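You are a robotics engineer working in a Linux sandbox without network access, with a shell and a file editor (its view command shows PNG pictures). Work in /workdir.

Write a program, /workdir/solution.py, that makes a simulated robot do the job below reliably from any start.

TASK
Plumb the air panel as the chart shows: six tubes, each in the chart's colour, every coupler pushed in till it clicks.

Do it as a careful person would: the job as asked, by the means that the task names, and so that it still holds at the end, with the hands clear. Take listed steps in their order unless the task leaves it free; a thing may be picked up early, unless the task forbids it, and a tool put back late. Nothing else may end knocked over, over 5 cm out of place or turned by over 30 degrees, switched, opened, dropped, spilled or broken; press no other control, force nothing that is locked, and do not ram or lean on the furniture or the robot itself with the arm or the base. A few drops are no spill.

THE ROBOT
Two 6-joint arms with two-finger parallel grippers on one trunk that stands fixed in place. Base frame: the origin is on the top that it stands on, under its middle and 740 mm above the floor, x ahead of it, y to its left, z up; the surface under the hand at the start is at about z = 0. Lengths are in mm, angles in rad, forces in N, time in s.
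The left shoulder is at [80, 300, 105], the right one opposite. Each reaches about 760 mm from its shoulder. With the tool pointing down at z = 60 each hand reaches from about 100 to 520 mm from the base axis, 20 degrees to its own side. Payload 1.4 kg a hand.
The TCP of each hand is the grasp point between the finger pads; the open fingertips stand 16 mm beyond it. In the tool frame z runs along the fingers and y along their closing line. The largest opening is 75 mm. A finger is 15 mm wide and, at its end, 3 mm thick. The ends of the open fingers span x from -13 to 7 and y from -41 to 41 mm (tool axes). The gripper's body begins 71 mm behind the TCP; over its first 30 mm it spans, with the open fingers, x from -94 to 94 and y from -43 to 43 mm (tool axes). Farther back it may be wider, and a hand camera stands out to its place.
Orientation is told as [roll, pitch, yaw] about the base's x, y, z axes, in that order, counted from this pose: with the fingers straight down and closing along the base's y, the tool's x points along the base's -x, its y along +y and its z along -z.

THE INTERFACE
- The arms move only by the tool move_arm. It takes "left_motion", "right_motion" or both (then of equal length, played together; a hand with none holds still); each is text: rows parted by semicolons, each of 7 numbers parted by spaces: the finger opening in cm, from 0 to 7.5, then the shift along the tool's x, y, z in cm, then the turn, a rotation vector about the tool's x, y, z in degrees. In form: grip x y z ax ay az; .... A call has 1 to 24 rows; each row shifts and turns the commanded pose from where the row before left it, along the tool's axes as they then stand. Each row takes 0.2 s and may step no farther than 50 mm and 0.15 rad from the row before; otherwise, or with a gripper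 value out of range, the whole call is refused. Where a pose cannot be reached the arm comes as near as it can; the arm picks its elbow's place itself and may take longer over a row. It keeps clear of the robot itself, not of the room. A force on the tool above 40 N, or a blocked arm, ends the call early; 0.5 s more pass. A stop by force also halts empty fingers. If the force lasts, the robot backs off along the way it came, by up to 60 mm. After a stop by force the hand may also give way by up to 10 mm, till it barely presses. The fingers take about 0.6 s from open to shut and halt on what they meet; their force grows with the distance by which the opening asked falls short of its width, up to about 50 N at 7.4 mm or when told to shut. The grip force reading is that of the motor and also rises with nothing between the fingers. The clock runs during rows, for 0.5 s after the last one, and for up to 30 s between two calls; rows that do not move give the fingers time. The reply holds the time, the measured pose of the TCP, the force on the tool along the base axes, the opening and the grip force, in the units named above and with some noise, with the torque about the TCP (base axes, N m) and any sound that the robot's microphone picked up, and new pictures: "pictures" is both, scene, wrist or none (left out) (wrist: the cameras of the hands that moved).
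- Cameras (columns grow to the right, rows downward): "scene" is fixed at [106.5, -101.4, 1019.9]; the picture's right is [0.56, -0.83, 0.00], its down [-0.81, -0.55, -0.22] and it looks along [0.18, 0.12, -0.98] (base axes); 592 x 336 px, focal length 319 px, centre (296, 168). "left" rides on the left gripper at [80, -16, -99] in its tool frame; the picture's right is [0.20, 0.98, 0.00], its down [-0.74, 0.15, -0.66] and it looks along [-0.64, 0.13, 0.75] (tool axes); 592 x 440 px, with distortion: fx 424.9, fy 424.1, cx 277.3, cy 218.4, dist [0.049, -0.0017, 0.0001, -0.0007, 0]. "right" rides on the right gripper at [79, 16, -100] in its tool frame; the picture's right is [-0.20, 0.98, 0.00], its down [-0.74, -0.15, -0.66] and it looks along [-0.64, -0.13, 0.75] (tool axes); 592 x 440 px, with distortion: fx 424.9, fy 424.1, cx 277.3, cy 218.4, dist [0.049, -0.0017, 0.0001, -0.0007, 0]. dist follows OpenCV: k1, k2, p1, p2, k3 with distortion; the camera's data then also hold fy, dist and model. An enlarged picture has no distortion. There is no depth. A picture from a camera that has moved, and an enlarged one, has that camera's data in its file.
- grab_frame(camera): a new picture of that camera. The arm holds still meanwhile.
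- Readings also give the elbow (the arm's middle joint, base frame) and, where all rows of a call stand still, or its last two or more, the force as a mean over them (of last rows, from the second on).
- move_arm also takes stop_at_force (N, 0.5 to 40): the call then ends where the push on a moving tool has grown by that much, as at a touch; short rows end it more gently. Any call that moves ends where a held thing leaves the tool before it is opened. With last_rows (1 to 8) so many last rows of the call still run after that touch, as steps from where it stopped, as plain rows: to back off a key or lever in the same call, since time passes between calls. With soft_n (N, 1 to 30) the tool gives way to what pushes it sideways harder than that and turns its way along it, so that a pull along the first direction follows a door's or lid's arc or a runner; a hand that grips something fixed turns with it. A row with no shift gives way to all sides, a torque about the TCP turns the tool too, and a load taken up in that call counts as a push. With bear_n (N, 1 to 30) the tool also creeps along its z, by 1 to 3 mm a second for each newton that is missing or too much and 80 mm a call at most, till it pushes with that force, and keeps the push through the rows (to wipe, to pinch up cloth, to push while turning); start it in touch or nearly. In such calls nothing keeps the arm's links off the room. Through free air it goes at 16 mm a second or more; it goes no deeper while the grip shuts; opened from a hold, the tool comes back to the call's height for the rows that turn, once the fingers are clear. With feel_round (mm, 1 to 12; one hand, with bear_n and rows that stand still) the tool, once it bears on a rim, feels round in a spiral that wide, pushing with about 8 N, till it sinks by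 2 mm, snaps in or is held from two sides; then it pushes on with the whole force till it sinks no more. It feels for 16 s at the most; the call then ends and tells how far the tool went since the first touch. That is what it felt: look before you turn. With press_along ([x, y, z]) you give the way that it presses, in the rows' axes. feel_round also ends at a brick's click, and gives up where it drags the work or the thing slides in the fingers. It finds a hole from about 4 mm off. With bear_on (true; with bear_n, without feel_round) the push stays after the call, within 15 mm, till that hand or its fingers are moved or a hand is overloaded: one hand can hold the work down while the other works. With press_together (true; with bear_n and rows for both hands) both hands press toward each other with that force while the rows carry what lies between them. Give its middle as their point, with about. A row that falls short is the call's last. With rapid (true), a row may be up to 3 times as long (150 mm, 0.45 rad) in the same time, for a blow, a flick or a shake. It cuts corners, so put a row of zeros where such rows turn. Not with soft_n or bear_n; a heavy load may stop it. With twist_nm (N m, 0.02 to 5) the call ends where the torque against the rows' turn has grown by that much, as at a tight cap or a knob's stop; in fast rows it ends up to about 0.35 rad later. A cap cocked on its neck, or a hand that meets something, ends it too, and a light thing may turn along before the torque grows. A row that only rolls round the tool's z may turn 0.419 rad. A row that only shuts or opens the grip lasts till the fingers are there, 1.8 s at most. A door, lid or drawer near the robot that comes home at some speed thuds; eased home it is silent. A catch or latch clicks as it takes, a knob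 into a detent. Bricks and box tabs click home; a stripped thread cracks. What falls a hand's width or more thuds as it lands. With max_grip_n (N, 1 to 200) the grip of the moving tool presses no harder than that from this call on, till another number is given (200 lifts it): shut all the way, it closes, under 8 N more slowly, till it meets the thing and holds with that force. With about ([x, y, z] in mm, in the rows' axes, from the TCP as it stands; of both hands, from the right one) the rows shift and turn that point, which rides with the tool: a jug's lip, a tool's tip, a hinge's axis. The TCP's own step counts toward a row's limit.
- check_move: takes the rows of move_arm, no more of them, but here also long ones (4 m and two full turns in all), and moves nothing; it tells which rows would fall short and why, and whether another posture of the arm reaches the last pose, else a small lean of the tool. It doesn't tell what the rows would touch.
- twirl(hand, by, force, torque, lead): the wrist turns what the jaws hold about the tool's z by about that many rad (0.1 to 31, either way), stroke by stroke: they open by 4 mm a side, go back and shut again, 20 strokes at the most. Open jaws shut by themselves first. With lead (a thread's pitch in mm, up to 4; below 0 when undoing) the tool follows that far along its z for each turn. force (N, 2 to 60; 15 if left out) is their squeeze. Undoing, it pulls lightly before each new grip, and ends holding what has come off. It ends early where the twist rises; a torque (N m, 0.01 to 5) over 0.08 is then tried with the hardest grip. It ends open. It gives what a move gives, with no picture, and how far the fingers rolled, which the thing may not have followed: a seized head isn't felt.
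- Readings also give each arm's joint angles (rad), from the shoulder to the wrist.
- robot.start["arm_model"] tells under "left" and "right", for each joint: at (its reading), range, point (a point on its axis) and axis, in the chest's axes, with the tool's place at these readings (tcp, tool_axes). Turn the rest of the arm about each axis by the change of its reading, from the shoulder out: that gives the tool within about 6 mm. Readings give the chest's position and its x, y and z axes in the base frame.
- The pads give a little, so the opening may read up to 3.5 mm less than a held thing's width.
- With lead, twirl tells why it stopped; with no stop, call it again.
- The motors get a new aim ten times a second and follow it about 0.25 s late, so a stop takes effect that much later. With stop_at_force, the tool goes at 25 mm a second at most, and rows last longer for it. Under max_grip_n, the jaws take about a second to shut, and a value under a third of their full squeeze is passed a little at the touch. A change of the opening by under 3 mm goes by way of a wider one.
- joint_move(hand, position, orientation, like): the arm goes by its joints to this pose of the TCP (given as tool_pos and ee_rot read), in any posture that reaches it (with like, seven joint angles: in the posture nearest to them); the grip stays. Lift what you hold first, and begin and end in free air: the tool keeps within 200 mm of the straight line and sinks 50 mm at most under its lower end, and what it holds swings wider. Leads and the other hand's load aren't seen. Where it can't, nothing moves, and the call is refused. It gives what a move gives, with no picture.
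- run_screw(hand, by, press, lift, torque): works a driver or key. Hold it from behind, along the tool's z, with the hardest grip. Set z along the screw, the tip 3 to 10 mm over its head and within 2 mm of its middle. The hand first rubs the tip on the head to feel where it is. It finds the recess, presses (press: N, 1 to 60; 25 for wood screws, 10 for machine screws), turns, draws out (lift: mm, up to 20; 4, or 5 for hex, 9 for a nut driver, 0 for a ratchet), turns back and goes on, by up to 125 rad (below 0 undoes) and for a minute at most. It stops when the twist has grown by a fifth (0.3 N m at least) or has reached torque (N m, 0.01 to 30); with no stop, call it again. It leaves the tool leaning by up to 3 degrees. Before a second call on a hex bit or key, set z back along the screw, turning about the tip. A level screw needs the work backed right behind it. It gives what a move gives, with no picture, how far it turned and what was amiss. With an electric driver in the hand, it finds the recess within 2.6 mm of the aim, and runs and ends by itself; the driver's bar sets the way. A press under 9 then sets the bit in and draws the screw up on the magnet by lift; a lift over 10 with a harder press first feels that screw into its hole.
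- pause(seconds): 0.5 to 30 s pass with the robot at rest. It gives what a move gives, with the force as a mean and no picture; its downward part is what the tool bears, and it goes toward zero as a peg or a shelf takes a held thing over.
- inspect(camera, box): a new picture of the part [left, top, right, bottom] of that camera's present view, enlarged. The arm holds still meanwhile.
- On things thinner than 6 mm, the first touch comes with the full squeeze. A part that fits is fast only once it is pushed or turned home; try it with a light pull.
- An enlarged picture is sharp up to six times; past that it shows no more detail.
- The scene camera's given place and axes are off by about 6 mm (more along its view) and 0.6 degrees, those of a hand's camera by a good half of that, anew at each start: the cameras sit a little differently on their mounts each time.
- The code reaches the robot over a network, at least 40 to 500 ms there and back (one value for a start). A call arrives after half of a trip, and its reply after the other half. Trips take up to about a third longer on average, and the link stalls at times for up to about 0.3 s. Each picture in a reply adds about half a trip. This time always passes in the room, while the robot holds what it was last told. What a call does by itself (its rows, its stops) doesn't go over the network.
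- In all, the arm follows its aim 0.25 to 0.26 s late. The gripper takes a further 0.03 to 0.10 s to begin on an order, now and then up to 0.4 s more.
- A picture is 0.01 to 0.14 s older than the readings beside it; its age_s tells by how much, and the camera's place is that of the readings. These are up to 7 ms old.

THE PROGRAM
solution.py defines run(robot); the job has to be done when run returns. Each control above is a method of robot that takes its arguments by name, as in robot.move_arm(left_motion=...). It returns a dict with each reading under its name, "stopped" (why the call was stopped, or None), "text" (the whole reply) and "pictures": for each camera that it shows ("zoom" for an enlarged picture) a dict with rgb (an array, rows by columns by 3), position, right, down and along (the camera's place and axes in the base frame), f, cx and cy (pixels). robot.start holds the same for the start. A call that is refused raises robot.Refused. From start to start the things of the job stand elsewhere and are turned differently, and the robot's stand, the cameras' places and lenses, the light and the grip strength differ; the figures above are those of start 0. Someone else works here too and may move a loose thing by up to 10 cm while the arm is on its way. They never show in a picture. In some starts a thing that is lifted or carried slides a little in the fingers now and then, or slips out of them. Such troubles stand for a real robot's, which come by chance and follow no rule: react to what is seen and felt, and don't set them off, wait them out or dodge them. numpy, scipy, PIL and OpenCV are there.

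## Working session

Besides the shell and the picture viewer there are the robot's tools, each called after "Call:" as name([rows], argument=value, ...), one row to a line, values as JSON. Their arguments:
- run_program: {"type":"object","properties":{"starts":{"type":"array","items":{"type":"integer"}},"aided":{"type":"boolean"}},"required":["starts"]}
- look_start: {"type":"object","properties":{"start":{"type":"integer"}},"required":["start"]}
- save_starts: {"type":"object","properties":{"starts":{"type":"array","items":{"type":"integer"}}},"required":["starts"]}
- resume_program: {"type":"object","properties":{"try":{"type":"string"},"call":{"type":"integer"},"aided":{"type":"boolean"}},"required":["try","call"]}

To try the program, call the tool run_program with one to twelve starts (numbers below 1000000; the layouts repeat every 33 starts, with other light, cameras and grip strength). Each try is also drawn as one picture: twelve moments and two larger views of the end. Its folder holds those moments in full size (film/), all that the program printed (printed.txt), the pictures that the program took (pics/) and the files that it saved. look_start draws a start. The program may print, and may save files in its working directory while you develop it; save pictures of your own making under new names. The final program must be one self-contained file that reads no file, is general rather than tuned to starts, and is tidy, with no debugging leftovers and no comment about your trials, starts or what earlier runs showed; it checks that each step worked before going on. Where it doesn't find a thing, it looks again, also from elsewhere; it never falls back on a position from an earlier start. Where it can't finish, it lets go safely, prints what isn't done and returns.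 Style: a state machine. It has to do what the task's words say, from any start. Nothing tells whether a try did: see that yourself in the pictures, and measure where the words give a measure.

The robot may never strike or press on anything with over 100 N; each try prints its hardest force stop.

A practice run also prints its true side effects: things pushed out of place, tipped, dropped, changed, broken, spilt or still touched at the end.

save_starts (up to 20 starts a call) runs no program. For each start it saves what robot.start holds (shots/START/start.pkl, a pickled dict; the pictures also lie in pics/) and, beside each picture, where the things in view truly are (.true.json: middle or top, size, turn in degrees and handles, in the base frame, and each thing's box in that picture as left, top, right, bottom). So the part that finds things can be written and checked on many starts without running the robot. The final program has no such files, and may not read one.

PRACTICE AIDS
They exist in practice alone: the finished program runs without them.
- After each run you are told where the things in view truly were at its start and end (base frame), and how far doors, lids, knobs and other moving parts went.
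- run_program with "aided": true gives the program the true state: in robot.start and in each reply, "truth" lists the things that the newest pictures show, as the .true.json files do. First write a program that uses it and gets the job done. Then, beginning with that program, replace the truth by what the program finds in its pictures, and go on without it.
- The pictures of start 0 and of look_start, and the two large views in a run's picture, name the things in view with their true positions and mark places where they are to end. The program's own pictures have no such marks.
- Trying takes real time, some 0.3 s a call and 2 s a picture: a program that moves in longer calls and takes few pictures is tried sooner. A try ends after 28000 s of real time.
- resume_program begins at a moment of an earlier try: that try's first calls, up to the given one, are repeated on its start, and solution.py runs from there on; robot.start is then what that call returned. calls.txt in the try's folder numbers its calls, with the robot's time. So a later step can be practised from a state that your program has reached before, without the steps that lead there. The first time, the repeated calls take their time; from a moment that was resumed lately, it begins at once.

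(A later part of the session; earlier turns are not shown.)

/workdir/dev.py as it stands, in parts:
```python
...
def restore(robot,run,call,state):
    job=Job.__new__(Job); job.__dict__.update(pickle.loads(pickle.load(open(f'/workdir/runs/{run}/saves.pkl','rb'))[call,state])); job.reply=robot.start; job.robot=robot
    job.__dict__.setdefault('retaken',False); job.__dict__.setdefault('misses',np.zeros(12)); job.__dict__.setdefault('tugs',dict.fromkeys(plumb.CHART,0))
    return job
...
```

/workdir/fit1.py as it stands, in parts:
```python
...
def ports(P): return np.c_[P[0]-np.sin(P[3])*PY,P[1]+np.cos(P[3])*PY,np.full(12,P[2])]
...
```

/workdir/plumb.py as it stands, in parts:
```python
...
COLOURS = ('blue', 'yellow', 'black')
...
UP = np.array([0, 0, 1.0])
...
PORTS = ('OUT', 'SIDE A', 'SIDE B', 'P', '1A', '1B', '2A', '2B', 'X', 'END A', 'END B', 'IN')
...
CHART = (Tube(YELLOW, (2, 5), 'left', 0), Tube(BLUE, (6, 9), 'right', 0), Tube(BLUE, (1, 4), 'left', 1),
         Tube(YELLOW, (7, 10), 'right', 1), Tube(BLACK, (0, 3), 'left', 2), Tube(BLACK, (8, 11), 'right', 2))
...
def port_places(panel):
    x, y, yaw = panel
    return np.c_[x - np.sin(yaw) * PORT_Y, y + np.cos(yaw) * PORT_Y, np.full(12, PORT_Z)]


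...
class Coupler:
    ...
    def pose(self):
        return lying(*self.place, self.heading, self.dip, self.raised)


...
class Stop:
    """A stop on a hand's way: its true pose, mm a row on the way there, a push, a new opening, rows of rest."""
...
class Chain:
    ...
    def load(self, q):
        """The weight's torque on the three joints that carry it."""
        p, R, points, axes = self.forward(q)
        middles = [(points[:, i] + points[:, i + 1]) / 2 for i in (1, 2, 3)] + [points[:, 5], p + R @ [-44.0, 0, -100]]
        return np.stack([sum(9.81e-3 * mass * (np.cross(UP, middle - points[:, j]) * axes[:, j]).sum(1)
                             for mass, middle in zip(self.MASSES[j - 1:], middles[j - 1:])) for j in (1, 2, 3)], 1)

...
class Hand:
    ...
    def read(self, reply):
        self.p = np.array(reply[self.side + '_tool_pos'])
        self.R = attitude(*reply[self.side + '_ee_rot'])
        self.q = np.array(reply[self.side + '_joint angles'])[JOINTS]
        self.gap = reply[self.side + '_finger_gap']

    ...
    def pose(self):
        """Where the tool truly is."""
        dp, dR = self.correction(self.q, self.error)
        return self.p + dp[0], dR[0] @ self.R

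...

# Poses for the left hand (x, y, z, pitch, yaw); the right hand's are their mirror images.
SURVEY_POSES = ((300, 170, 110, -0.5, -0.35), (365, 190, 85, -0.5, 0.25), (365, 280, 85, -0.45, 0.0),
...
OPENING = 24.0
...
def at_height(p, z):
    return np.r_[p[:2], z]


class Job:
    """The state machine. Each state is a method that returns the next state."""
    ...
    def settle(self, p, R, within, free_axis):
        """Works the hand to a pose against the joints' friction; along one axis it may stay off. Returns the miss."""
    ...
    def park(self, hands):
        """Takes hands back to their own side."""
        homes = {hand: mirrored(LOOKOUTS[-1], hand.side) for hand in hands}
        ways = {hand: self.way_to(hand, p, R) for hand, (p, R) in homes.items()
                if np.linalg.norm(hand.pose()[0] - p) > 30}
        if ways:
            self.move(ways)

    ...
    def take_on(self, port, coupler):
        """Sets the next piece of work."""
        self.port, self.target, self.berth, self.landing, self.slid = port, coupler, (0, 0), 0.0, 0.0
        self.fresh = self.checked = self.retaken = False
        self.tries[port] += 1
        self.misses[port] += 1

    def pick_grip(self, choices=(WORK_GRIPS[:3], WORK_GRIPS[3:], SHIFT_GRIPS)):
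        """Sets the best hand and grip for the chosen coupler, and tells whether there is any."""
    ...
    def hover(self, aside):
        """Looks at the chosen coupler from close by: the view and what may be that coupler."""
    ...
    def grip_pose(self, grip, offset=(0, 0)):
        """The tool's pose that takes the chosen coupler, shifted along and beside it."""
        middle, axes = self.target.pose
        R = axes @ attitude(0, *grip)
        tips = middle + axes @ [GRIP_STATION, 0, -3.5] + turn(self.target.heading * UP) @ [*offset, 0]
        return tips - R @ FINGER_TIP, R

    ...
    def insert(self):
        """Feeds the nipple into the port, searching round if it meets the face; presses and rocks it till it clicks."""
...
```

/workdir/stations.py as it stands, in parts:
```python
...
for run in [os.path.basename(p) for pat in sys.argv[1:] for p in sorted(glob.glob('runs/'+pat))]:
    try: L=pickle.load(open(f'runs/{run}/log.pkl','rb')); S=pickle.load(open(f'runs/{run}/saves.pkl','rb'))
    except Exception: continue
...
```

Call:
resume_program(try="053_start492", call=127, aided=true)

```text
start 492: the program ran to its end; ended at 259 s after 5 calls; force stops 0; side effects: none; picture: runs/056_start492/film.png
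truly, at the start (base frame, mm): black air tube middle [190.0, 147.0, 5.0]; black coupler middle [285.0, 202.0, 8.0], turned -78.0 degrees; black coupler middle [299.0, 138.0, 7.0], turned -77.0 degrees; blue air tube middle [287.0, 205.0, 4.0]; blue coupler middle [396.0, 208.0, 7.0], turned -105.0 degrees; blue coupler middle [379.0, 146.0, 7.0], turned -105.0 degrees; yellow air tube middle [276.0, 24.0, 4.0]; yellow coupler middle [378.0, 64.0, 7.0], turned -85.0 degrees; yellow coupler middle [383.0, 1.0, 7.0], turned -85.0 degrees; blue air tube middle [257.0, -159.0, 4.0]; blue coupler middle [355.0, -111.0, 7.0], turned -81.0 degrees; blue coupler middle [365.0, -174.0, 7.0], turned -81.0 degrees; yellow air tube middle [271.0, -272.0, 4.0]; yellow coupler middle [370.0, -235.0, 7.0], turned -82.0 degrees; yellow coupler middle [379.0, -299.0, 7.0], turned -82.0 degrees; black air tube middle [196.0, -338.0, 4.0]
truly, at the end (base frame, mm): black air tube middle [232.0, 92.0, 5.0]; black coupler middle [337.0, 119.0, 8.0], turned -90.0 degrees; black coupler middle [330.0, 93.0, 7.0], turned -70.0 degrees; blue air tube middle [339.0, 86.0, 22.0]; blue coupler middle [435.0, 170.0, 40.0], turned -90.0 degrees; blue coupler middle [435.0, 0.0, 40.0], turned -90.0 degrees; yellow air tube middle [338.0, 40.0, 22.0]; yellow coupler middle [435.0, 120.0, 40.0], turned -90.0 degrees; yellow coupler middle [435.0, -40.0, 40.0], turned -90.0 degrees; blue air tube middle [338.0, -159.0, 21.0]; blue coupler middle [435.0, -80.0, 40.0], turned -90.0 degrees; blue coupler middle [435.0, -240.0, 40.0], turned -91.0 degrees; yellow air tube middle [339.0, -200.0, 23.0]; yellow coupler middle [435.0, -120.0, 40.0], turned -90.0 degrees; yellow coupler middle [435.0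, -290.0, 40.0], turned -90.0 degrees; black air tube middle [344.0, -264.0, 27.0]
slide [-2.6  0.3  0.6] 24.1 [-1.2, -0.7, 1.2]
      T [337.0, 121.0, 7.0] 6.0 87
      T [327.0, 100.0, 7.0] 23.0 90
shut 9 [-0.3 -0.8  0.4] 15.1 [-0.9, -0.1, 0.1]
      T [340.0, 123.0, 7.0] 6.0 89
      T [327.0, 100.0, 7.0] 25.0 90
shut 0 [ 0.3 -2.2  0.8] 13.3 [-1.3, 1.7, 3.0]
      T [340.0, 123.0, 8.0] 7.0 89
      T [327.0, 100.0, 7.0] 26.0 90
open [-0.6 -0.2 74.4] 0.0 [0.7, 0.2, -1.1]
      T [337.0, 119.0, 8.0] 0.0 86
      T [330.0, 93.0, 7.0] 20.0 90
```

```bash
cd /workdir && python3 - <<'EOF'
import dev,numpy as np
L=dev.load('053_start492')
for n,s,r in L:
    if 127<=n<=131: print(n,r.get('time'),r.get('left_tool_pos'),r.get('left_ee_rot'),r.get('left_finger_gap'),r.get('left_wrist_force'),r.get('left_gripper_force'))
EOF
cat > x1.py <<'EOF'
import sys; sys.path.insert(0,'/workdir')
import dev,plumb,numpy as np
from plumb import *
def go(robot,first,openings):
    job=dev.restore(robot,'053_start492',127,'grasp'); h=job.hand
    p,R=job.grip_pose(job.grip)
    berth,landing=job.grip_pose(job.grip,job.berth)[0],job.grip_pose(job.grip,(job.landing,0))[0]
    over=16*UP
    def step(name,*way,**k):
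        job.go(*way,pictures='wrist',**k)
        print(name,job.reply['time'],h.p,(h.pose()[0]-p).round(1),h.gap,job.reply['left_wrist_force'])
        for t in job.reply.get('truth',[]):
            if t['name']=='black coupler' and t['centre'][1]>0: print('      T',t['centre'],t['yaw']+90,t['tilt'])
    job.go(Stop(berth+over-30*R[:,2],R),Stop(berth+over,R,20),Stop(landing+over,R,12)); print(job.reply['time'],h.p)
    job.settle(landing+over,R,2.0,UP); print(job.reply['time'],h.p)
    step('slide',Stop(opening=OPENING,wait=1),Stop(landing+3*UP,R,10),Stop(p+3*UP,R,12),Stop(p,R,10,wait=1),Stop(opening=first,wait=2))
    for o in openings: step('shut %g'%o,Stop(opening=o,wait=2),keep_aim=True)
    q,R1=h.pose()
    step('open',Stop(q+UP,R1,opening=24,wait=2),Stop(at_height(q,95),R1,20),Stop(opening=0,wait=1))
EOF
cat > solution.py <<'EOF'
import sys; sys.path.insert(0,'/workdir')
import x1
def run(robot): x1.go(robot,0,[])
EOF
```

```text
127 None None None None None None
128 241.1 [287.0, 110.5, 39.2] [-0.044, -0.438, 0.108] 0.0 [-1.1, 1.0, -0.1] 42.8
129 242.0 [283.4, 110.9, 38.1] [-0.035, -0.439, 0.101] 0.0 [1.0, -0.5, 1.5] 42.4
130 245.2 [321.0, 116.0, 24.7] [-0.033, -0.448, 0.113] 4.2 [1.5, 0.3, 1.6] 55.5
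131 248.3 [319.9, 117.8, 98.0] [-0.024, -0.447, 0.106] 9.9 [1.3, -1.6, 1.0] 55.5
```

Call:
resume_program(try="053_start492", call=127, aided=true)

```text
start 492: the program ran to its end; ended at 253 s after 4 calls; force stops 0; side effects: none; picture: runs/057_start492/film.png
truly, at the start (base frame, mm): black air tube middle [190.0, 147.0, 5.0]; black coupler middle [285.0, 202.0, 8.0], turned -78.0 degrees; black coupler middle [299.0, 138.0, 7.0], turned -77.0 degrees; blue air tube middle [287.0, 205.0, 4.0]; blue coupler middle [396.0, 208.0, 7.0], turned -105.0 degrees; blue coupler middle [379.0, 146.0, 7.0], turned -105.0 degrees; yellow air tube middle [276.0, 24.0, 4.0]; yellow coupler middle [378.0, 64.0, 7.0], turned -85.0 degrees; yellow coupler middle [383.0, 1.0, 7.0], turned -85.0 degrees; blue air tube middle [257.0, -159.0, 4.0]; blue coupler middle [355.0, -111.0, 7.0], turned -81.0 degrees; blue coupler middle [365.0, -174.0, 7.0], turned -81.0 degrees; yellow air tube middle [271.0, -272.0, 4.0]; yellow coupler middle [370.0, -235.0, 7.0], turned -82.0 degrees; yellow coupler middle [379.0, -299.0, 7.0], turned -82.0 degrees; black air tube middle [196.0, -338.0, 4.0]
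truly, at the end (base frame, mm): black air tube middle [239.0, 88.0, 5.0]; black coupler middle [337.0, 118.0, 8.0], turned -87.0 degrees; black coupler middle [342.0, 99.0, 7.0], turned -68.0 degrees; blue air tube middle [339.0, 88.0, 22.0]; blue coupler middle [435.0, 170.0, 40.0], turned -90.0 degrees; blue coupler middle [435.0, 0.0, 40.0], turned -90.0 degrees; yellow air tube middle [338.0, 39.0, 21.0]; yellow coupler middle [435.0, 120.0, 40.0], turned -90.0 degrees; yellow coupler middle [435.0, -40.0, 40.0], turned -90.0 degrees; blue air tube middle [338.0, -159.0, 21.0]; blue coupler middle [435.0, -80.0, 40.0], turned -90.0 degrees; blue coupler middle [435.0, -240.0, 40.0], turned -91.0 degrees; yellow air tube middle [339.0, -200.0, 23.0]; yellow coupler middle [435.0, -120.0, 40.0], turned -90.0 degrees; yellow coupler middle [435.0, -290.0, 40.0], turned -90.0 degrees; black air tube middle [344.0, -264.0, 27.0]
241.2 [286.2 110.3  39.1]
242.1 [284.9 111.4  38.2]
slide 249.8 [312.7 108.2  26.5] [-6.7 -7.8  3.2] 5.4 [-5.3, -0.7, 10.8]
      T [347.0, 118.0, 8.0] 7.0 87
      T [342.0, 99.0, 7.0] 21.0 90
open 252.9 [317.2 112.8  95.5] [-2.3 -2.9 72.4] 0.0 [-0.1, 0.2, -0.6]
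      T [337.0, 118.0, 8.0] 3.0 86
      T [342.0, 99.0, 7.0] 22.0 90
```

```bash
cd /workdir && cat > cover.py <<'EOF'
import glob,re,collections,pickle,numpy as np,plumb,itertools
from plumb import *
# observed trouble per layout and tube
obs=collections.defaultdict(lambda:collections.defaultdict(list)); stock={}
for f in sorted(glob.glob('runs/*/log.txt')):
    run=f.split('/')[1]
    if int(run[:3])<22: continue
    lay=int(run.split('start')[1])%33; L=open(f).read().split('\n')
    if not L[0].startswith('[0 t=0] survey'): continue
    port=None; cl=0
    for l in L:
        m=re.match(r'\[.*\] approach (.*)',l)
        if m: port=PORTS.index(m[1].strip())
        m=re.match(r'\s+hover \[.*\] (\S+) (\S+) (\S+)',l)
        if m: cl=float(m[3])
        m=re.match(r'\s+grip \((\S+), (\S+), (\S+)\) \[(.*)\] (\S+)',l)
        if m: obs[lay][port].append((cl,11<float(m[5])<15))
    try:
        S=pickle.load(open(f'runs/{run}/saves.pkl','rb')); k=min(k for k in S if k[1]=='choose'); d=pickle.loads(S[k])
        if len(d['loose'])==12: stock[lay]=(d['panel'],[(CHART.index(c.tube),c.place,c.heading) for c in d['loose']])
    except Exception as e: pass
pickle.dump(({k:dict(v) for k,v in obs.items()},stock),open('cover.pkl','wb'))
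EOF
python3 cover.py; cat > cover2.py <<'EOF'
import pickle,numpy as np
from plumb import *
obs,stock=pickle.load(open('cover.pkl','rb'))
def loop(panel,t):
    a,b=port_places(panel)[list(t.ports),:2]; s=np.linspace(0,np.pi,40); span=abs(a[1]-b[1])
    return np.c_[panel[0]-35-(175-0.32*span)*np.sin(s)**0.7,(a[1]+b[1])/2+span/2*np.cos(s)]
nm=lambda t:COLOURS[t.colour][2]+t.side[0]
for lay in range(33):
    if lay not in stock: print(lay,'none'); continue
    panel,cs=stock[lay]; out=''
    for i,t in enumerate(CHART):
        o=sum((obs[lay].get(p,[]) for p in t.ports),[])
        mx=np.mean([max([c for c,_ in obs[lay][p]][:1]+[np.mean([c for c,_ in obs[lay][p]])]) for p in t.ports if p in obs[lay]])
        mx=max(np.mean([c for c,_ in obs[lay][p]]) for p in t.ports if p in obs[lay])
        near=[(nm(u),int(min(np.linalg.norm(loop(panel,u)-p,axis=1).min() for j,p,h in cs if j==i))) for u in CHART if u is not t]
        near=' '.join('%s%d'%n for n in near if n[1]<25)
        if mx>0.1 or not all(k for _,k in o): out+=' [%s c%.2f f%d/%d: %s]'%(nm(t),mx,sum(not k for _,k in o),len(o),near)
        elif near: out+=' (%s: %s)'%(nm(t),near)
    print(lay,out)
EOF
python3 cover2.py
```

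```text
0  (ll: ul4) (ur: lr17 ar23) [ul c0.15 f0/21: ll12 al17] [lr c0.15 f0/19: ur4] [ar c0.16 f3/27: lr2]
1  (ll: ul5) (ur: lr7) [ul c0.23 f0/6: ll20] [lr c0.14 f0/6: ur10 ar4]
2  (ll: ul12) (ur: lr16 ar1) [ul c0.20 f0/6: ll7] [lr c0.23 f0/8: ur1 ar3]
3  (ll: ul24 al4) (ur: ll19 lr5) [ul c0.19 f0/17: ll13] (lr: ur6 ar10)
4  (ll: ul17) (ur: ll13 ul14) (ul: ll5 al24) [lr c0.15 f0/17: ur17] [al c0.00 f1/22: ]
5  (ll: ul6 al24) (ur: lr9 ar16) [ul c0.18 f0/19: ll9] (lr: ur16 ar10) [al c0.01 f2/17: ] [ar c0.00 f1/18: ]
6  (ll: ul1) (ur: lr23 ar18) [ul c0.21 f0/6: ll11 al16] [lr c0.19 f1/9: ur4]
7  (ll: ur20 lr6) (ur: ar8) (ul: ll9) [lr c0.19 f0/18: ur6]
8  (ll: ul19 al22) (ur: lr20 ar20) [ul c0.26 f0/6: ll13] [lr c0.18 f0/4: ur6]
9  (ll: ul4) (ur: ar9) [ul c0.15 f0/14: al20] [lr c0.22 f0/13: ur8]
10  (ll: ul24 al5) [ur c0.10 f0/6: ll14 lr6] (ul: ll12) (lr: ur22 ar18)
11  (ll: ul0 al11) (ur: lr10) [ul c0.11 f0/4: ll4 al19] [lr c0.19 f0/5: ur6 ar11]
12  (ll: al14) (ur: lr4) [ul c0.21 f0/6: ll7] [lr c0.23 f0/6: ur4 ar12]
13  (ll: ul18 al3) (ur: lr8 ar12) (ul: ll5) [lr c0.25 f0/5: ur13]
14  (ll: ul19 al24) (ur: ar10) [ul c0.16 f0/15: ll5 al19] [lr c0.17 f0/17: ur7 ar10]
15  (ll: al5) (ur: ar9) [ul c0.14 f0/5: ll21] [lr c0.32 f0/6: ur7 ar9]
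16  (ll: ul13 al9) (ur: lr19 ar2) [ul c0.21 f0/2: ll2] (lr: ur6)
17  (ll: ul24 al8) (ur: lr3) [ul c0.24 f0/13: ll17 al4] [lr c0.20 f1/15: ur18 ar12]
18  (ll: al7) (ur: ar11) (ul: ll5 al16) [lr c0.20 f0/9: ur13 ar14] [al c0.12 f0/8: ]
19  (ll: ul7) [ur c0.04 f6/21: ll7 lr23] (ul: ll7) [lr c0.14 f0/17: ur17]
20  [ll c0.33 f0/2: al10] (ur: lr2) (ul: ll19) [lr c0.26 f1/3: ur16 ar12]
21  (ll: ul23) (ur: lr11 ar5) [ul c0.25 f0/7: ll6] (lr: ur3) [al c0.00 f1/7: ]
22  (ll: ul7) (ur: lr22 ar4) (ul: al5) [lr c0.11 f0/9: ]
23  (ll: ul4) (ur: lr14 ar7) (ul: al12) [lr c0.21 f0/2: ur20 ar5]
24  (ll: ul12 al9) (ur: ar5) [ul c0.15 f0/2: ll12] (lr: ur7 ar6)
25  (ll: al5) (ur: ar12) (ul: ll4) (lr: ur2)
26  (ll: ul10) [ur c0.16 f0/2: lr7] (ul: ll6 al3) (lr: ur14)
27  (ll: ul6) (ur: lr23 ar17) (ul: ll13) (lr: ur13 ar8)
28  (ll: ul10) (ur: lr6 ar18) [ul c0.35 f0/2: ll24] (lr: ur20 ar9)
29  (ll: ul3 al17) (ur: lr15) (ul: ll5) (lr: ur5 ar19) [al c0.29 f1/19: ul3]
30  (ll: ul5 al19) (ur: lr10 ar13) (lr: ur0) [al c0.22 f16/32: ul10]
31  [ll c0.31 f0/2: ul8] (ur: lr20 ar20) (ul: ll13) (lr: ur1 ar3)
32  (ll: ul13) (ur: lr4) (ul: al3) (lr: ur13 ar9) (ar: lr18)
```

```bash
cd /workdir && cat > cover3.py <<'EOF'
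import pickle,numpy as np
from plumb import *
obs,stock=pickle.load(open('cover.pkl','rb'))
def loop(panel,t):
    a,b=port_places(panel)[list(t.ports),:2]; s=np.linspace(0,np.pi,60); span=abs(a[1]-b[1])
    return np.c_[panel[0]-35-(175-0.32*span)*np.sin(s)**0.7,(a[1]+b[1])/2+span/2*np.cos(s)]
nm=lambda t:COLOURS[t.colour][2]+t.side[0]
for lay in range(33):
    panel,cs=stock[lay]; out=''
    for i,t in enumerate(CHART):
        o=sum((obs[lay].get(p,[]) for p in t.ports),[])
        mx=max(np.mean([c for c,_ in obs[lay][p]]) for p in t.ports if p in obs[lay])
        near=[]
        for u in CHART:
            if u is t: continue
            L=loop(panel,u); L=L[panel[0]-L[:,0]>125]
            near.append((nm(u),int(min(np.linalg.norm(L-p,axis=1).min() for j,p,h in cs if j==i))))
        near=' '.join('%s%d'%n for n in near if n[1]<25)
        back=int(panel[0]-min(p[0] for j,p,h in cs if j==i))
        if near: out+=' [%s b%d c%.2f f%d/%d: %s]'%(nm(t),back,mx,sum(not k for _,k in o),len(o),near)
    print(lay,out)
EOF
python3 cover3.py
```

```text
0  [ur b118 c0.02 f0/20: lr17] [ul b164 c0.15 f0/21: ll12 al17] [ar b149 c0.16 f3/27: lr0]
1  [ll b131 c0.02 f0/7: ul5]
2  [lr b134 c0.23 f0/8: ur2 ar1]
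3  [lr b129 c0.02 f0/12: ur10 ar10]
4  [ll b141 c0.06 f0/19: ul17] [ul b110 c0.07 f0/14: ll14 al24]
5  [ul b167 c0.18 f0/19: ll9] [lr b168 c0.02 f0/15: ur16 ar10]
6  [ll b136 c0.02 f0/8: ul2] [ul b159 c0.21 f0/6: ll10 al16] [lr b157 c0.19 f1/9: ur4]
7 
8 
9  [ul b117 c0.15 f0/14: al22] [lr b167 c0.22 f0/13: ur8]
10  [lr b175 c0.02 f0/5: ur22 ar18]
11  [ll b106 c0.02 f0/6: ul24 al23] [ul b118 c0.11 f0/4: ll10 al18]
12  [ur b113 c0.02 f0/7: lr19]
13 
14  [ul b161 c0.16 f0/15: ll5 al19] [lr b127 c0.17 f0/17: ur7 ar10]
15  [lr b133 c0.32 f0/6: ar8]
16  [ul b169 c0.21 f0/2: ll2]
17  [ul b137 c0.24 f0/13: ll17 al5] [lr b121 c0.20 f1/15: ur18 ar11]
18  [ul b121 c0.02 f0/11: ll8 al16] [lr b137 c0.20 f0/9: ur12 ar14]
19  [ll b119 c0.03 f0/23: ul10]
20  [ur b122 c0.02 f0/2: lr4] [lr b116 c0.26 f1/3: ur16 ar12]
21  [ll b145 c0.02 f0/6: ul23] [ul b181 c0.25 f0/7: ll6]
22  [ul b175 c0.03 f0/8: al11]
23  [ll b128 c0.03 f0/2: ul15] [ul b183 c0.04 f0/2: al12] [lr b137 c0.21 f0/2: ur21 ar5]
24  [lr b140 c0.02 f0/2: ur6 ar6]
25  [ul b109 c0.04 f0/2: ll20]
26  [ll b126 c0.03 f0/2: ul9] [ur b116 c0.16 f0/2: lr19] [ul b130 c0.06 f0/2: ll6 al1]
27  [lr b144 c0.03 f0/11: ur13 ar8]
28  [lr b167 c0.02 f0/2: ur20 ar9]
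29  [lr b119 c0.04 f0/16: ur14 ar19] [al b169 c0.29 f1/19: ul2]
30  [al b171 c0.22 f16/32: ul10]
31  [ll b134 c0.31 f0/2: ul8] [lr b139 c0.02 f0/2: ur12 ar2]
32  [ul b124 c0.04 f0/2: al12] [lr b165 c0.07 f0/2: ur13 ar8]
```

```bash
cd /workdir && cat > x2.py <<'EOF'
import sys; sys.path.insert(0,'/workdir')
import dev,plumb,numpy as np
from plumb import *
def go(robot,shut,cases):
    job=dev.restore(robot,'053_start492',7,'choose')
    cs=sorted(job.loose,key=lambda c:c.clutter)[:8]
    for k,(along,aside,slant) in enumerate(cases):
        c=cs[k%len(cs)]; job.take_on(c.tube.ports[0],c)
        if not job.pick_grip(): continue
        v,f=plumb.Job.hover(job,0)
        if not f: print('none'); continue
        s=min(f,key=lambda s:np.linalg.norm(s.place-c.place)); c.place,c.heading=s.place,s.heading
        h=job.hand; p,R=job.grip_pose((job.grip[0],slant),(along,aside))
        job.go(Stop(p+30*UP,R,opening=28),Stop(p,R,10,wait=1),Stop(opening=shut,wait=2))
        g=h.gap; q,R1=h.pose()
        job.go(Stop(q+UP,R1,opening=24,wait=2),Stop(at_height(q,95),R1,20),Stop(opening=0,wait=1),pictures='wrist')
        print(along,aside,slant,(q-p).round(1),'gap',g,'after',h.gap)
        if h.gap>2:
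            job.go(Stop(opening=30,wait=2)); job.park([h]); cs.remove(c); cs=[x for x in cs if x.tube.side!=h.side]
            if not cs: return
EOF
cat > solution.py <<'EOF'
import sys; sys.path.insert(0,'/workdir')
import x2
def run(robot): x2.go(robot,0,[(a,0,s) for s in (0,0.3) for a in (-10,-13,-15,-17,-19,-21,-24,-27)])
EOF
```

```text
(no output)
```

Call:
resume_program(try="053_start492", call=7)

```text
start 492: the program ran to its end; ended at 154 s after 71 calls; force stops 0; side effects: none; picture: runs/058_start492/film.png
truly, at the start (base frame, mm): black air tube middle [190.0, 147.0, 5.0]; black coupler middle [285.0, 202.0, 8.0], turned -78.0 degrees; black coupler middle [299.0, 138.0, 7.0], turned -77.0 degrees; blue air tube middle [287.0, 205.0, 4.0]; blue coupler middle [396.0, 208.0, 7.0], turned -105.0 degrees; blue coupler middle [379.0, 146.0, 7.0], turned -105.0 degrees; yellow air tube middle [276.0, 24.0, 4.0]; yellow coupler middle [378.0, 64.0, 7.0], turned -85.0 degrees; yellow coupler middle [383.0, 1.0, 7.0], turned -85.0 degrees; blue air tube middle [257.0, -159.0, 4.0]; blue coupler middle [355.0, -111.0, 7.0], turned -81.0 degrees; blue coupler middle [365.0, -174.0, 7.0], turned -81.0 degrees; yellow air tube middle [271.0, -272.0, 4.0]; yellow coupler middle [370.0, -235.0, 7.0], turned -82.0 degrees; yellow coupler middle [379.0, -299.0, 7.0], turned -82.0 degrees; black air tube middle [196.0, -338.0, 4.0]
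truly, at the end (base frame, mm): black air tube middle [191.0, 146.0, 5.0]; black coupler middle [284.0, 209.0, 8.0], turned -66.0 degrees; black coupler middle [298.0, 145.0, 7.0], turned -75.0 degrees; blue air tube middle [288.0, 205.0, 4.0]; blue coupler middle [398.0, 214.0, 7.0], turned -99.0 degrees; blue coupler middle [382.0, 154.0, 7.0], turned -98.0 degrees; yellow air tube middle [278.0, 18.0, 4.0]; yellow coupler middle [378.0, 64.0, 7.0], turned -85.0 degrees; yellow coupler middle [384.0, 10.0, 7.0], turned -73.0 degrees; blue air tube middle [258.0, -164.0, 4.0]; blue coupler middle [352.0, -102.0, 7.0], turned -69.0 degrees; blue coupler middle [365.0, -174.0, 7.0], turned -80.0 degrees; yellow air tube middle [271.0, -274.0, 4.0]; yellow coupler middle [368.0, -226.0, 7.0], turned -71.0 degrees; black air tube middle [197.0, -344.0, 4.0]; cable tie carton middle [380.0, 520.0, 33.0], turned -94.0 degrees
-10 0 0 [0.5 0.6 0.9] gap 12.9 after 0.0
-13 0 0 [-1.4  3.8  1.2] gap 12.9 after 0.0
-15 0 0 [0.4 1.7 0.7] gap 6.8 after 0.0
-17 0 0 [-0.   0.  -0.5] gap 6.8 after 0.0
-19 0 0 [-0.7  0.7  0.6] gap 6.4 after 0.0
-21 0 0 [-0.6  0.5 -0.5] gap 5.8 after 0.0
-24 0 0 [ 0.4  0.6 -0.3] gap 4.3 after 0.0
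-27 0 0 [-0.1  0.1  0.3] gap 4.0 after 0.0
-10 0 0.3 [ 0.3 -0.9  0.9] gap 13.1 after 0.0
-13 0 0.3 [-1.4  1.3  1.1] gap 13.2 after 0.0
-15 0 0.3 [-0.2  1.9  0.2] gap 7.0 after 0.0
-17 0 0.3 [-0.7  0.2  0.3] gap 6.8 after 0.0
-19 0 0.3 [-0.1 -0.1  0. ] gap 6.4 after 0.0
-21 0 0.3 [ 0.1  0.2 -0.3] gap 6.2 after 0.0
-24 0 0.3 [-1.  -1.8  0.5] gap 3.9 after 0.0
-27 0 0.3 [-1.2 -1.2  0.6] gap 3.9 after 0.0
```

```bash
cd /workdir && cat > x2.py <<'EOF'
import sys; sys.path.insert(0,'/workdir')
import dev,plumb,numpy as np
from plumb import *
def go(robot,shut,cases):
    job=dev.restore(robot,'053_start492',7,'choose')
    cs=sorted(job.loose,key=lambda c:c.clutter)[:8]
    for k,(along,aside,slant,back) in enumerate(cases):
        c=cs[k%len(cs)]; job.take_on(c.tube.ports[0],c)
        if not job.pick_grip(): continue
        v,f=plumb.Job.hover(job,0)
        if not f: print('none'); continue
        s=min(f,key=lambda s:np.linalg.norm(s.place-c.place)); c.place,c.heading=s.place,s.heading
        h=job.hand; p,R=job.grip_pose((job.grip[0],slant),(along,aside)); p0=job.grip_pose((job.grip[0],slant),(along-back,aside))[0]
        job.go(Stop(p0+30*UP,R,opening=24),Stop(p0+16*UP,R)); job.settle(p0+16*UP,R,1.5,UP)
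        job.go(*([Stop(p0+3*UP,R,10),Stop(p+3*UP,R,12)] if back else []),Stop(p,R,10,wait=1),Stop(opening=shut,wait=2),pictures='wrist')
        g=h.gap; q,R1=h.pose()
        job.go(Stop(q+UP,R1,opening=24,wait=2),Stop(at_height(q,95),R1,20),Stop(opening=0,wait=1),pictures='wrist')
        print(along,aside,slant,back,(q-p).round(1),'gap',g,'after',h.gap)
        if h.gap>2:
            job.go(Stop(opening=30,wait=2)); job.park([h]); cs=[x for x in cs if x.tube.side!=h.side]
            if not cs: return
EOF
cat > solution.py <<'EOF'
import sys; sys.path.insert(0,'/workdir')
import x2
def run(robot): x2.go(robot,0,[(a,y,0,0) for a in (-16,-20,-24) for y in (11.5,13.5,15.5)]+[(0,y,0,35) for y in (6,8,10,12,-7,-9,-11)])
EOF
```

```text
(no output)
```

Call:
resume_program(try="053_start492", call=7)

```text
start 492: the program ran to its end; ended at 170 s after 91 calls; force stops 0; side effects: none; picture: runs/059_start492/film.png
truly, at the start (base frame, mm): black air tube middle [190.0, 147.0, 5.0]; black coupler middle [285.0, 202.0, 8.0], turned -78.0 degrees; black coupler middle [299.0, 138.0, 7.0], turned -77.0 degrees; blue air tube middle [287.0, 205.0, 4.0]; blue coupler middle [396.0, 208.0, 7.0], turned -105.0 degrees; blue coupler middle [379.0, 146.0, 7.0], turned -105.0 degrees; yellow air tube middle [276.0, 24.0, 4.0]; yellow coupler middle [378.0, 64.0, 7.0], turned -85.0 degrees; yellow coupler middle [383.0, 1.0, 7.0], turned -85.0 degrees; blue air tube middle [257.0, -159.0, 4.0]; blue coupler middle [355.0, -111.0, 7.0], turned -81.0 degrees; blue coupler middle [365.0, -174.0, 7.0], turned -81.0 degrees; yellow air tube middle [271.0, -272.0, 4.0]; yellow coupler middle [370.0, -235.0, 7.0], turned -82.0 degrees; yellow coupler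 middle [379.0, -299.0, 7.0], turned -82.0 degrees; black air tube middle [196.0, -338.0, 4.0]
truly, at the end (base frame, mm): black air tube middle [211.0, 138.0, 5.0]; black coupler middle [302.0, 195.0, 8.0], turned -73.0 degrees; black coupler middle [318.0, 147.0, 7.0], turned -72.0 degrees; blue air tube middle [308.0, 203.0, 4.0]; blue coupler middle [423.0, 211.0, 7.0], turned -103.0 degrees; blue coupler middle [394.0, 142.0, 7.0], turned -108.0 degrees; yellow air tube middle [279.0, 19.0, 4.0]; yellow coupler middle [378.0, 64.0, 7.0], turned -85.0 degrees; yellow coupler middle [388.0, -6.0, 7.0], turned -83.0 degrees; blue air tube middle [275.0, -142.0, 4.0]; blue coupler middle [392.0, -113.0, 7.0], turned -89.0 degrees; blue coupler middle [365.0, -174.0, 7.0], turned -81.0 degrees; yellow air tube middle [289.0, -252.0, 4.0]; yellow coupler middle [403.0, -220.0, 7.0], turned -84.0 degrees; black air tube middle [197.0, -338.0, 4.0]; cable tie carton middle [380.0, 520.0, 33.0], turned -94.0 degrees
-16 11.5 0 0 [ 1. -7.  5.] gap 0.0 after 0.0
-16 13.5 0 0 [ 3.2 -8.2  6.4] gap 0.0 after 0.0
-16 15.5 0 0 [ 0.9 -6.6  2.8] gap 0.0 after 0.0
-20 11.5 0 0 [ 0.3 -5.4  3.1] gap 0.0 after 0.0
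-20 13.5 0 0 [-0.5 -6.5  2.7] gap 0.0 after 0.0
-20 15.5 0 0 [-0.1 -0.4 -0.6] gap 0.0 after 0.0
-24 11.5 0 0 [-0.4 -0.8 -0.3] gap 4.1 after 0.0
-24 13.5 0 0 [ 0.4 -2.3  2.1] gap 0.0 after 0.0
-24 15.5 0 0 [0.2 0.7 0.9] gap 0.0 after 0.0
0 6 0 35 [-1.2  2.1  1. ] gap 6.8 after 0.0
0 8 0 35 [-33.9   4.4  38. ] gap 24.0 after 0.0
0 10 0 35 [-25.   -1.9   1.3] gap 0.0 after 0.0
0 12 0 35 [-15.9  -6.2   1.7] gap 0.0 after 0.0
0 -7 0 35 [ 1.4  0.9 -0.7] gap 12.8 after 0.0
0 -9 0 35 [-2.4  2.3  1.6] gap 0.0 after 0.0
0 -11 0 35 [0.  1.1 1.7] gap 0.0 after 0.0
```

```bash
cd /workdir && cat > solution.py <<'EOF'
import sys; sys.path.insert(0,'/workdir')
import dev,plumb,numpy as np
from plumb import *
def run(robot):
    job=dev.restore(robot,'053_start492',167,'grasp'); h=job.hand
    p,R=job.grip_pose(job.grip); print(job.target.place,np.degrees(job.target.heading),job.panel)
    berth,landing=job.grip_pose(job.grip,job.berth)[0],job.grip_pose(job.grip,(job.landing,0))[0]
    over=16*UP
    def step(name,*way):
        job.go(*way,pictures='wrist',keep_aim=True)
        print(name,(h.pose()[0]-p).round(1),h.gap,job.reply['left_wrist_force'])
        for t in job.reply.get('truth',[]):
            if t['name']=='black coupler' and 0<t['centre'][1] and t['centre'][0]<400: print('      T',t['centre'],t['yaw']+90,t['tilt'])
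    h.aim=(h.p,h.R)
    step('now',Stop(wait=1))
    step('berth',Stop(berth+over-30*R[:,2],R),Stop(berth+over,R,20))
    step('sweep',Stop(landing+over,R,12))
    step('open',Stop(opening=OPENING,wait=1))
    step('down',Stop(p,R,10,wait=1))
    step('shut',Stop(opening=0,wait=2))
EOF
```

```text
(no output)
```

Call:
resume_program(try="053_start492", call=167, aided=true)

```text
start 492: the program ran to its end; ended at 331 s after 6 calls; force stops 1, the hardest at 46 N; side effects: ap black0 tube a is still touched; picture: runs/060_start492/film.png
truly, at the start (base frame, mm): black air tube middle [190.0, 147.0, 5.0]; black coupler middle [285.0, 202.0, 8.0], turned -78.0 degrees; black coupler middle [299.0, 138.0, 7.0], turned -77.0 degrees; blue air tube middle [287.0, 205.0, 4.0]; blue coupler middle [396.0, 208.0, 7.0], turned -105.0 degrees; blue coupler middle [379.0, 146.0, 7.0], turned -105.0 degrees; yellow air tube middle [276.0, 24.0, 4.0]; yellow coupler middle [378.0, 64.0, 7.0], turned -85.0 degrees; yellow coupler middle [383.0, 1.0, 7.0], turned -85.0 degrees; blue air tube middle [257.0, -159.0, 4.0]; blue coupler middle [355.0, -111.0, 7.0], turned -81.0 degrees; blue coupler middle [365.0, -174.0, 7.0], turned -81.0 degrees; yellow air tube middle [271.0, -272.0, 4.0]; yellow coupler middle [370.0, -235.0, 7.0], turned -82.0 degrees; yellow coupler middle [379.0, -299.0, 7.0], turned -82.0 degrees; black air tube middle [196.0, -338.0, 4.0]
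truly, at the end (base frame, mm): black air tube middle [296.0, 271.0, 18.0]; black coupler middle [274.0, 162.0, 8.0], turned 56.0 degrees; black coupler middle [435.0, 250.0, 40.0], turned 90.0 degrees; blue air tube middle [338.0, 85.0, 24.0]; blue coupler middle [435.0, 170.0, 40.0], turned -90.0 degrees; blue coupler middle [435.0, 0.0, 40.0], turned -91.0 degrees; yellow air tube middle [338.0, 40.0, 22.0]; yellow coupler middle [435.0, 120.0, 40.0], turned -89.0 degrees; yellow coupler middle [435.0, -40.0, 40.0], turned -90.0 degrees; blue air tube middle [338.0, -159.0, 21.0]; blue coupler middle [435.0, -80.0, 40.0], turned -90.0 degrees; blue coupler middle [435.0, -240.0, 40.0], turned -91.0 degrees; yellow air tube middle [339.0, -200.0, 23.0]; yellow coupler middle [435.0, -120.0, 40.0], turned -90.0 degrees; yellow coupler middle [435.0, -290.0, 40.0], turned -90.0 degrees; black air tube middle [344.0, -264.0, 27.0]
[273.34 166.95] -31.515107101993408 [449.21 -45.2    0.04]
now [-24.5  20.7  60. ] 0.0 [-0.9, -0.1, -0.6]
      T [274.0, 163.0, 8.0] 149.0 90
berth [16.3 -0.8 17.4] 0.0 [0.0, -0.2, 1.3]
      T [274.0, 163.0, 8.0] 149.0 90
sweep [ 2.5 -0.6 17.1] 0.0 [2.2, 0.3, 1.0]
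      T [271.0, 162.0, 8.0] 148.0 90
open [ 3.4  0.6 17.6] 24.0 [1.0, -0.1, 2.0]
      T [268.0, 157.0, 8.0] 147.0 90
down [-1.3 -2.6  1.6] 23.8 [-2.1, -0.5, 6.8]
      T [274.0, 162.0, 8.0] 145.0 90
shut [-0.7 -1.4  1.7] 14.6 [0.6, 0.5, 4.1]
      T [274.0, 162.0, 8.0] 146.0 90
```

```bash
cd /workdir && sed -n '/^\[213/,/^\[231/p' runs/053_start492/log.txt | cut -c1-230 | sed 's/left hand//; s/another posture of the arm reaches the last pose/AP/; s/the arm would meet the robot.s body/BODY/' | head -30; python3 - <<'EOF'
import dev,numpy as np
L=dev.load('053_start492')
for n,s,r in L:
    if r.get('time') and (221<=n<=226 or 251<=n<=256): print(n,s,r.get('left_tool_pos'),r.get('left_ee_rot'),r.get('left_finger_gap'),r['left_elbow'],np.round(r['left_joint angles'],2))
EOF
grep -l "robot's body" runs/0[2-5]*/log.txt | xargs grep -c "out of reach" | grep -v ':0' | tr '\n' ' '
```

```text
[213 t=410] choose 
[213 t=410] approach P
   >> call 214  would fall short: row 2 (row 2: BODY; short by 53.0 mm and 0.0 rad; AP)
   >> call 215  would fall short: row 1, 2 (row 1: BODY; short by 46.0 mm and 0.209 rad; no clear posture reaches the last pose from here; it does with the tool turned by [0.244, 0.035, 0.10
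   hover [209.1 166.7] -66.2 0.89 0.0 (-0.47, -0.4) dip -1  
[219 t=414] grasp 
   >> call 223  out of reach, approached as far as the arm can: row 1 (row 1: BODY; short by 4.0 mm and 0.017 rad)
   >> call 224  out of reach, approached as far as the arm can: row 1 (row 1: the arm can't take that pose from this posture; short by 0.0 mm and 0.07 rad)
   grip (14, 7, 0) [ 4.1 -1.3 17.3] 24.0
[224 t=422] let_go 
   >> call 225  out of reach, approached as far as the arm can: row 4 (row 4: BODY; short by 19.0 mm and 0.0 rad)
   shake 32.0 [192. 187.  30.]
   >> call 226  out of reach, approached as far as the arm can: row 3 (row 3: BODY; short by 13.0 mm and 0.052 rad)
   >> call 227  out of reach, approached as far as the arm can: row 3 (row 3: BODY; short by 14.0 mm and 0.052 rad)
   >> call 228  out of reach, approached as far as the arm can: row 1 (row 1: BODY; short by 3.0 mm and 0.0 rad)
[228 t=427] scan 
   >> call 229  out of reach, approached as far as the arm can: row 1 (row 1: BODY; short by 27.0 mm and 0.0 rad)
   >> call 230  out of reach, approached as far as the arm can: row 1 (row 1: BODY; short by 27.0 mm and 0.0 rad)
   >> call 231  out of reach, approached as far as the arm can: row 1 (row 1: BODY; short by 26.0 mm and 0.0 rad)
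stock al166,159/-82(0.77,0.00)
[231 t=432] choose 
221 grasp [213.7, 165.0, 39.0] [0.08, -0.567, -1.266] 0.0 [-44.1, 374.1, 324.2] [ 0.62 -0.6   0.    2.63  0.59  1.31 -0.55]
222 grasp [213.6, 165.9, 37.5] [0.089, -0.552, -1.271] 0.0 [-41.8, 375.1, 324.0] [ 0.63 -0.59  0.    2.63  0.59  1.33 -0.55]
223 grasp [212.9, 167.2, 37.1] [0.086, -0.552, -1.265] 0.0 [-44.0, 374.9, 324.3] [ 0.63 -0.6   0.    2.64  0.59  1.33 -0.55]
224 grasp [214.2, 166.5, 38.0] [0.1, -0.557, -1.274] 24.0 [-44.1, 376.0, 323.1] [ 0.63 -0.6   0.    2.64  0.59  1.33 -0.55]
225 let_go [199.7, 175.7, 32.7] [0.089, -0.555, -1.269] 32.0 [-58.1, 386.9, 309.9] [ 0.63 -0.68  0.    2.69  0.62  1.33 -0.55]
226 let_go [200.0, 175.6, 34.0] [0.084, -0.55, -1.267] 45.0 [-57.2, 385.0, 311.0] [ 0.63 -0.67  0.    2.68  0.63  1.33 -0.55]
251 let_go [200.0, 175.5, 34.0] [0.084, -0.55, -1.267] 45.0 [-57.2, 385.0, 311.0] [ 0.63 -0.67  0.    2.68  0.63  1.33 -0.55]
252 let_go [200.0, 175.5, 34.0] [0.084, -0.55, -1.267] 45.0 [-57.2, 385.0, 311.0] [ 0.63 -0.67  0.    2.68  0.63  1.33 -0.55]
253 scan [200.0, 175.6, 34.0] [0.084, -0.55, -1.267] 0.0 [-57.2, 385.0, 311.0] [ 0.63 -0.67  0.    2.68  0.63  1.33 -0.55]
254 scan [200.0, 175.5, 34.0] [0.084, -0.55, -1.267] 0.0 [-57.2, 385.0, 311.0] [ 0.63 -0.67  0.    2.68  0.63  1.33 -0.55]
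255 scan [200.0, 175.5, 34.0] [0.084, -0.55, -1.267] 0.0 [-57.2, 385.0, 311.0] [ 0.63 -0.67  0.    2.68  0.63  1.33 -0.55]
256 approach [200.0, 175.5, 34.0] [0.084, -0.55, -1.267] 0.0 [-57.2, 385.0, 311.0] [ 0.63 -0.67  0.    2.68  0.63  1.33 -0.55]
runs/020_start60/log.txt:2 runs/024_start98/log.txt:1 runs/029_start232/log.txt:1 runs/029_start252/log.txt:1 runs/033_start297/log.txt:1 runs/041_start351/log.txt:1 runs/053_start492/log.txt:29 
```

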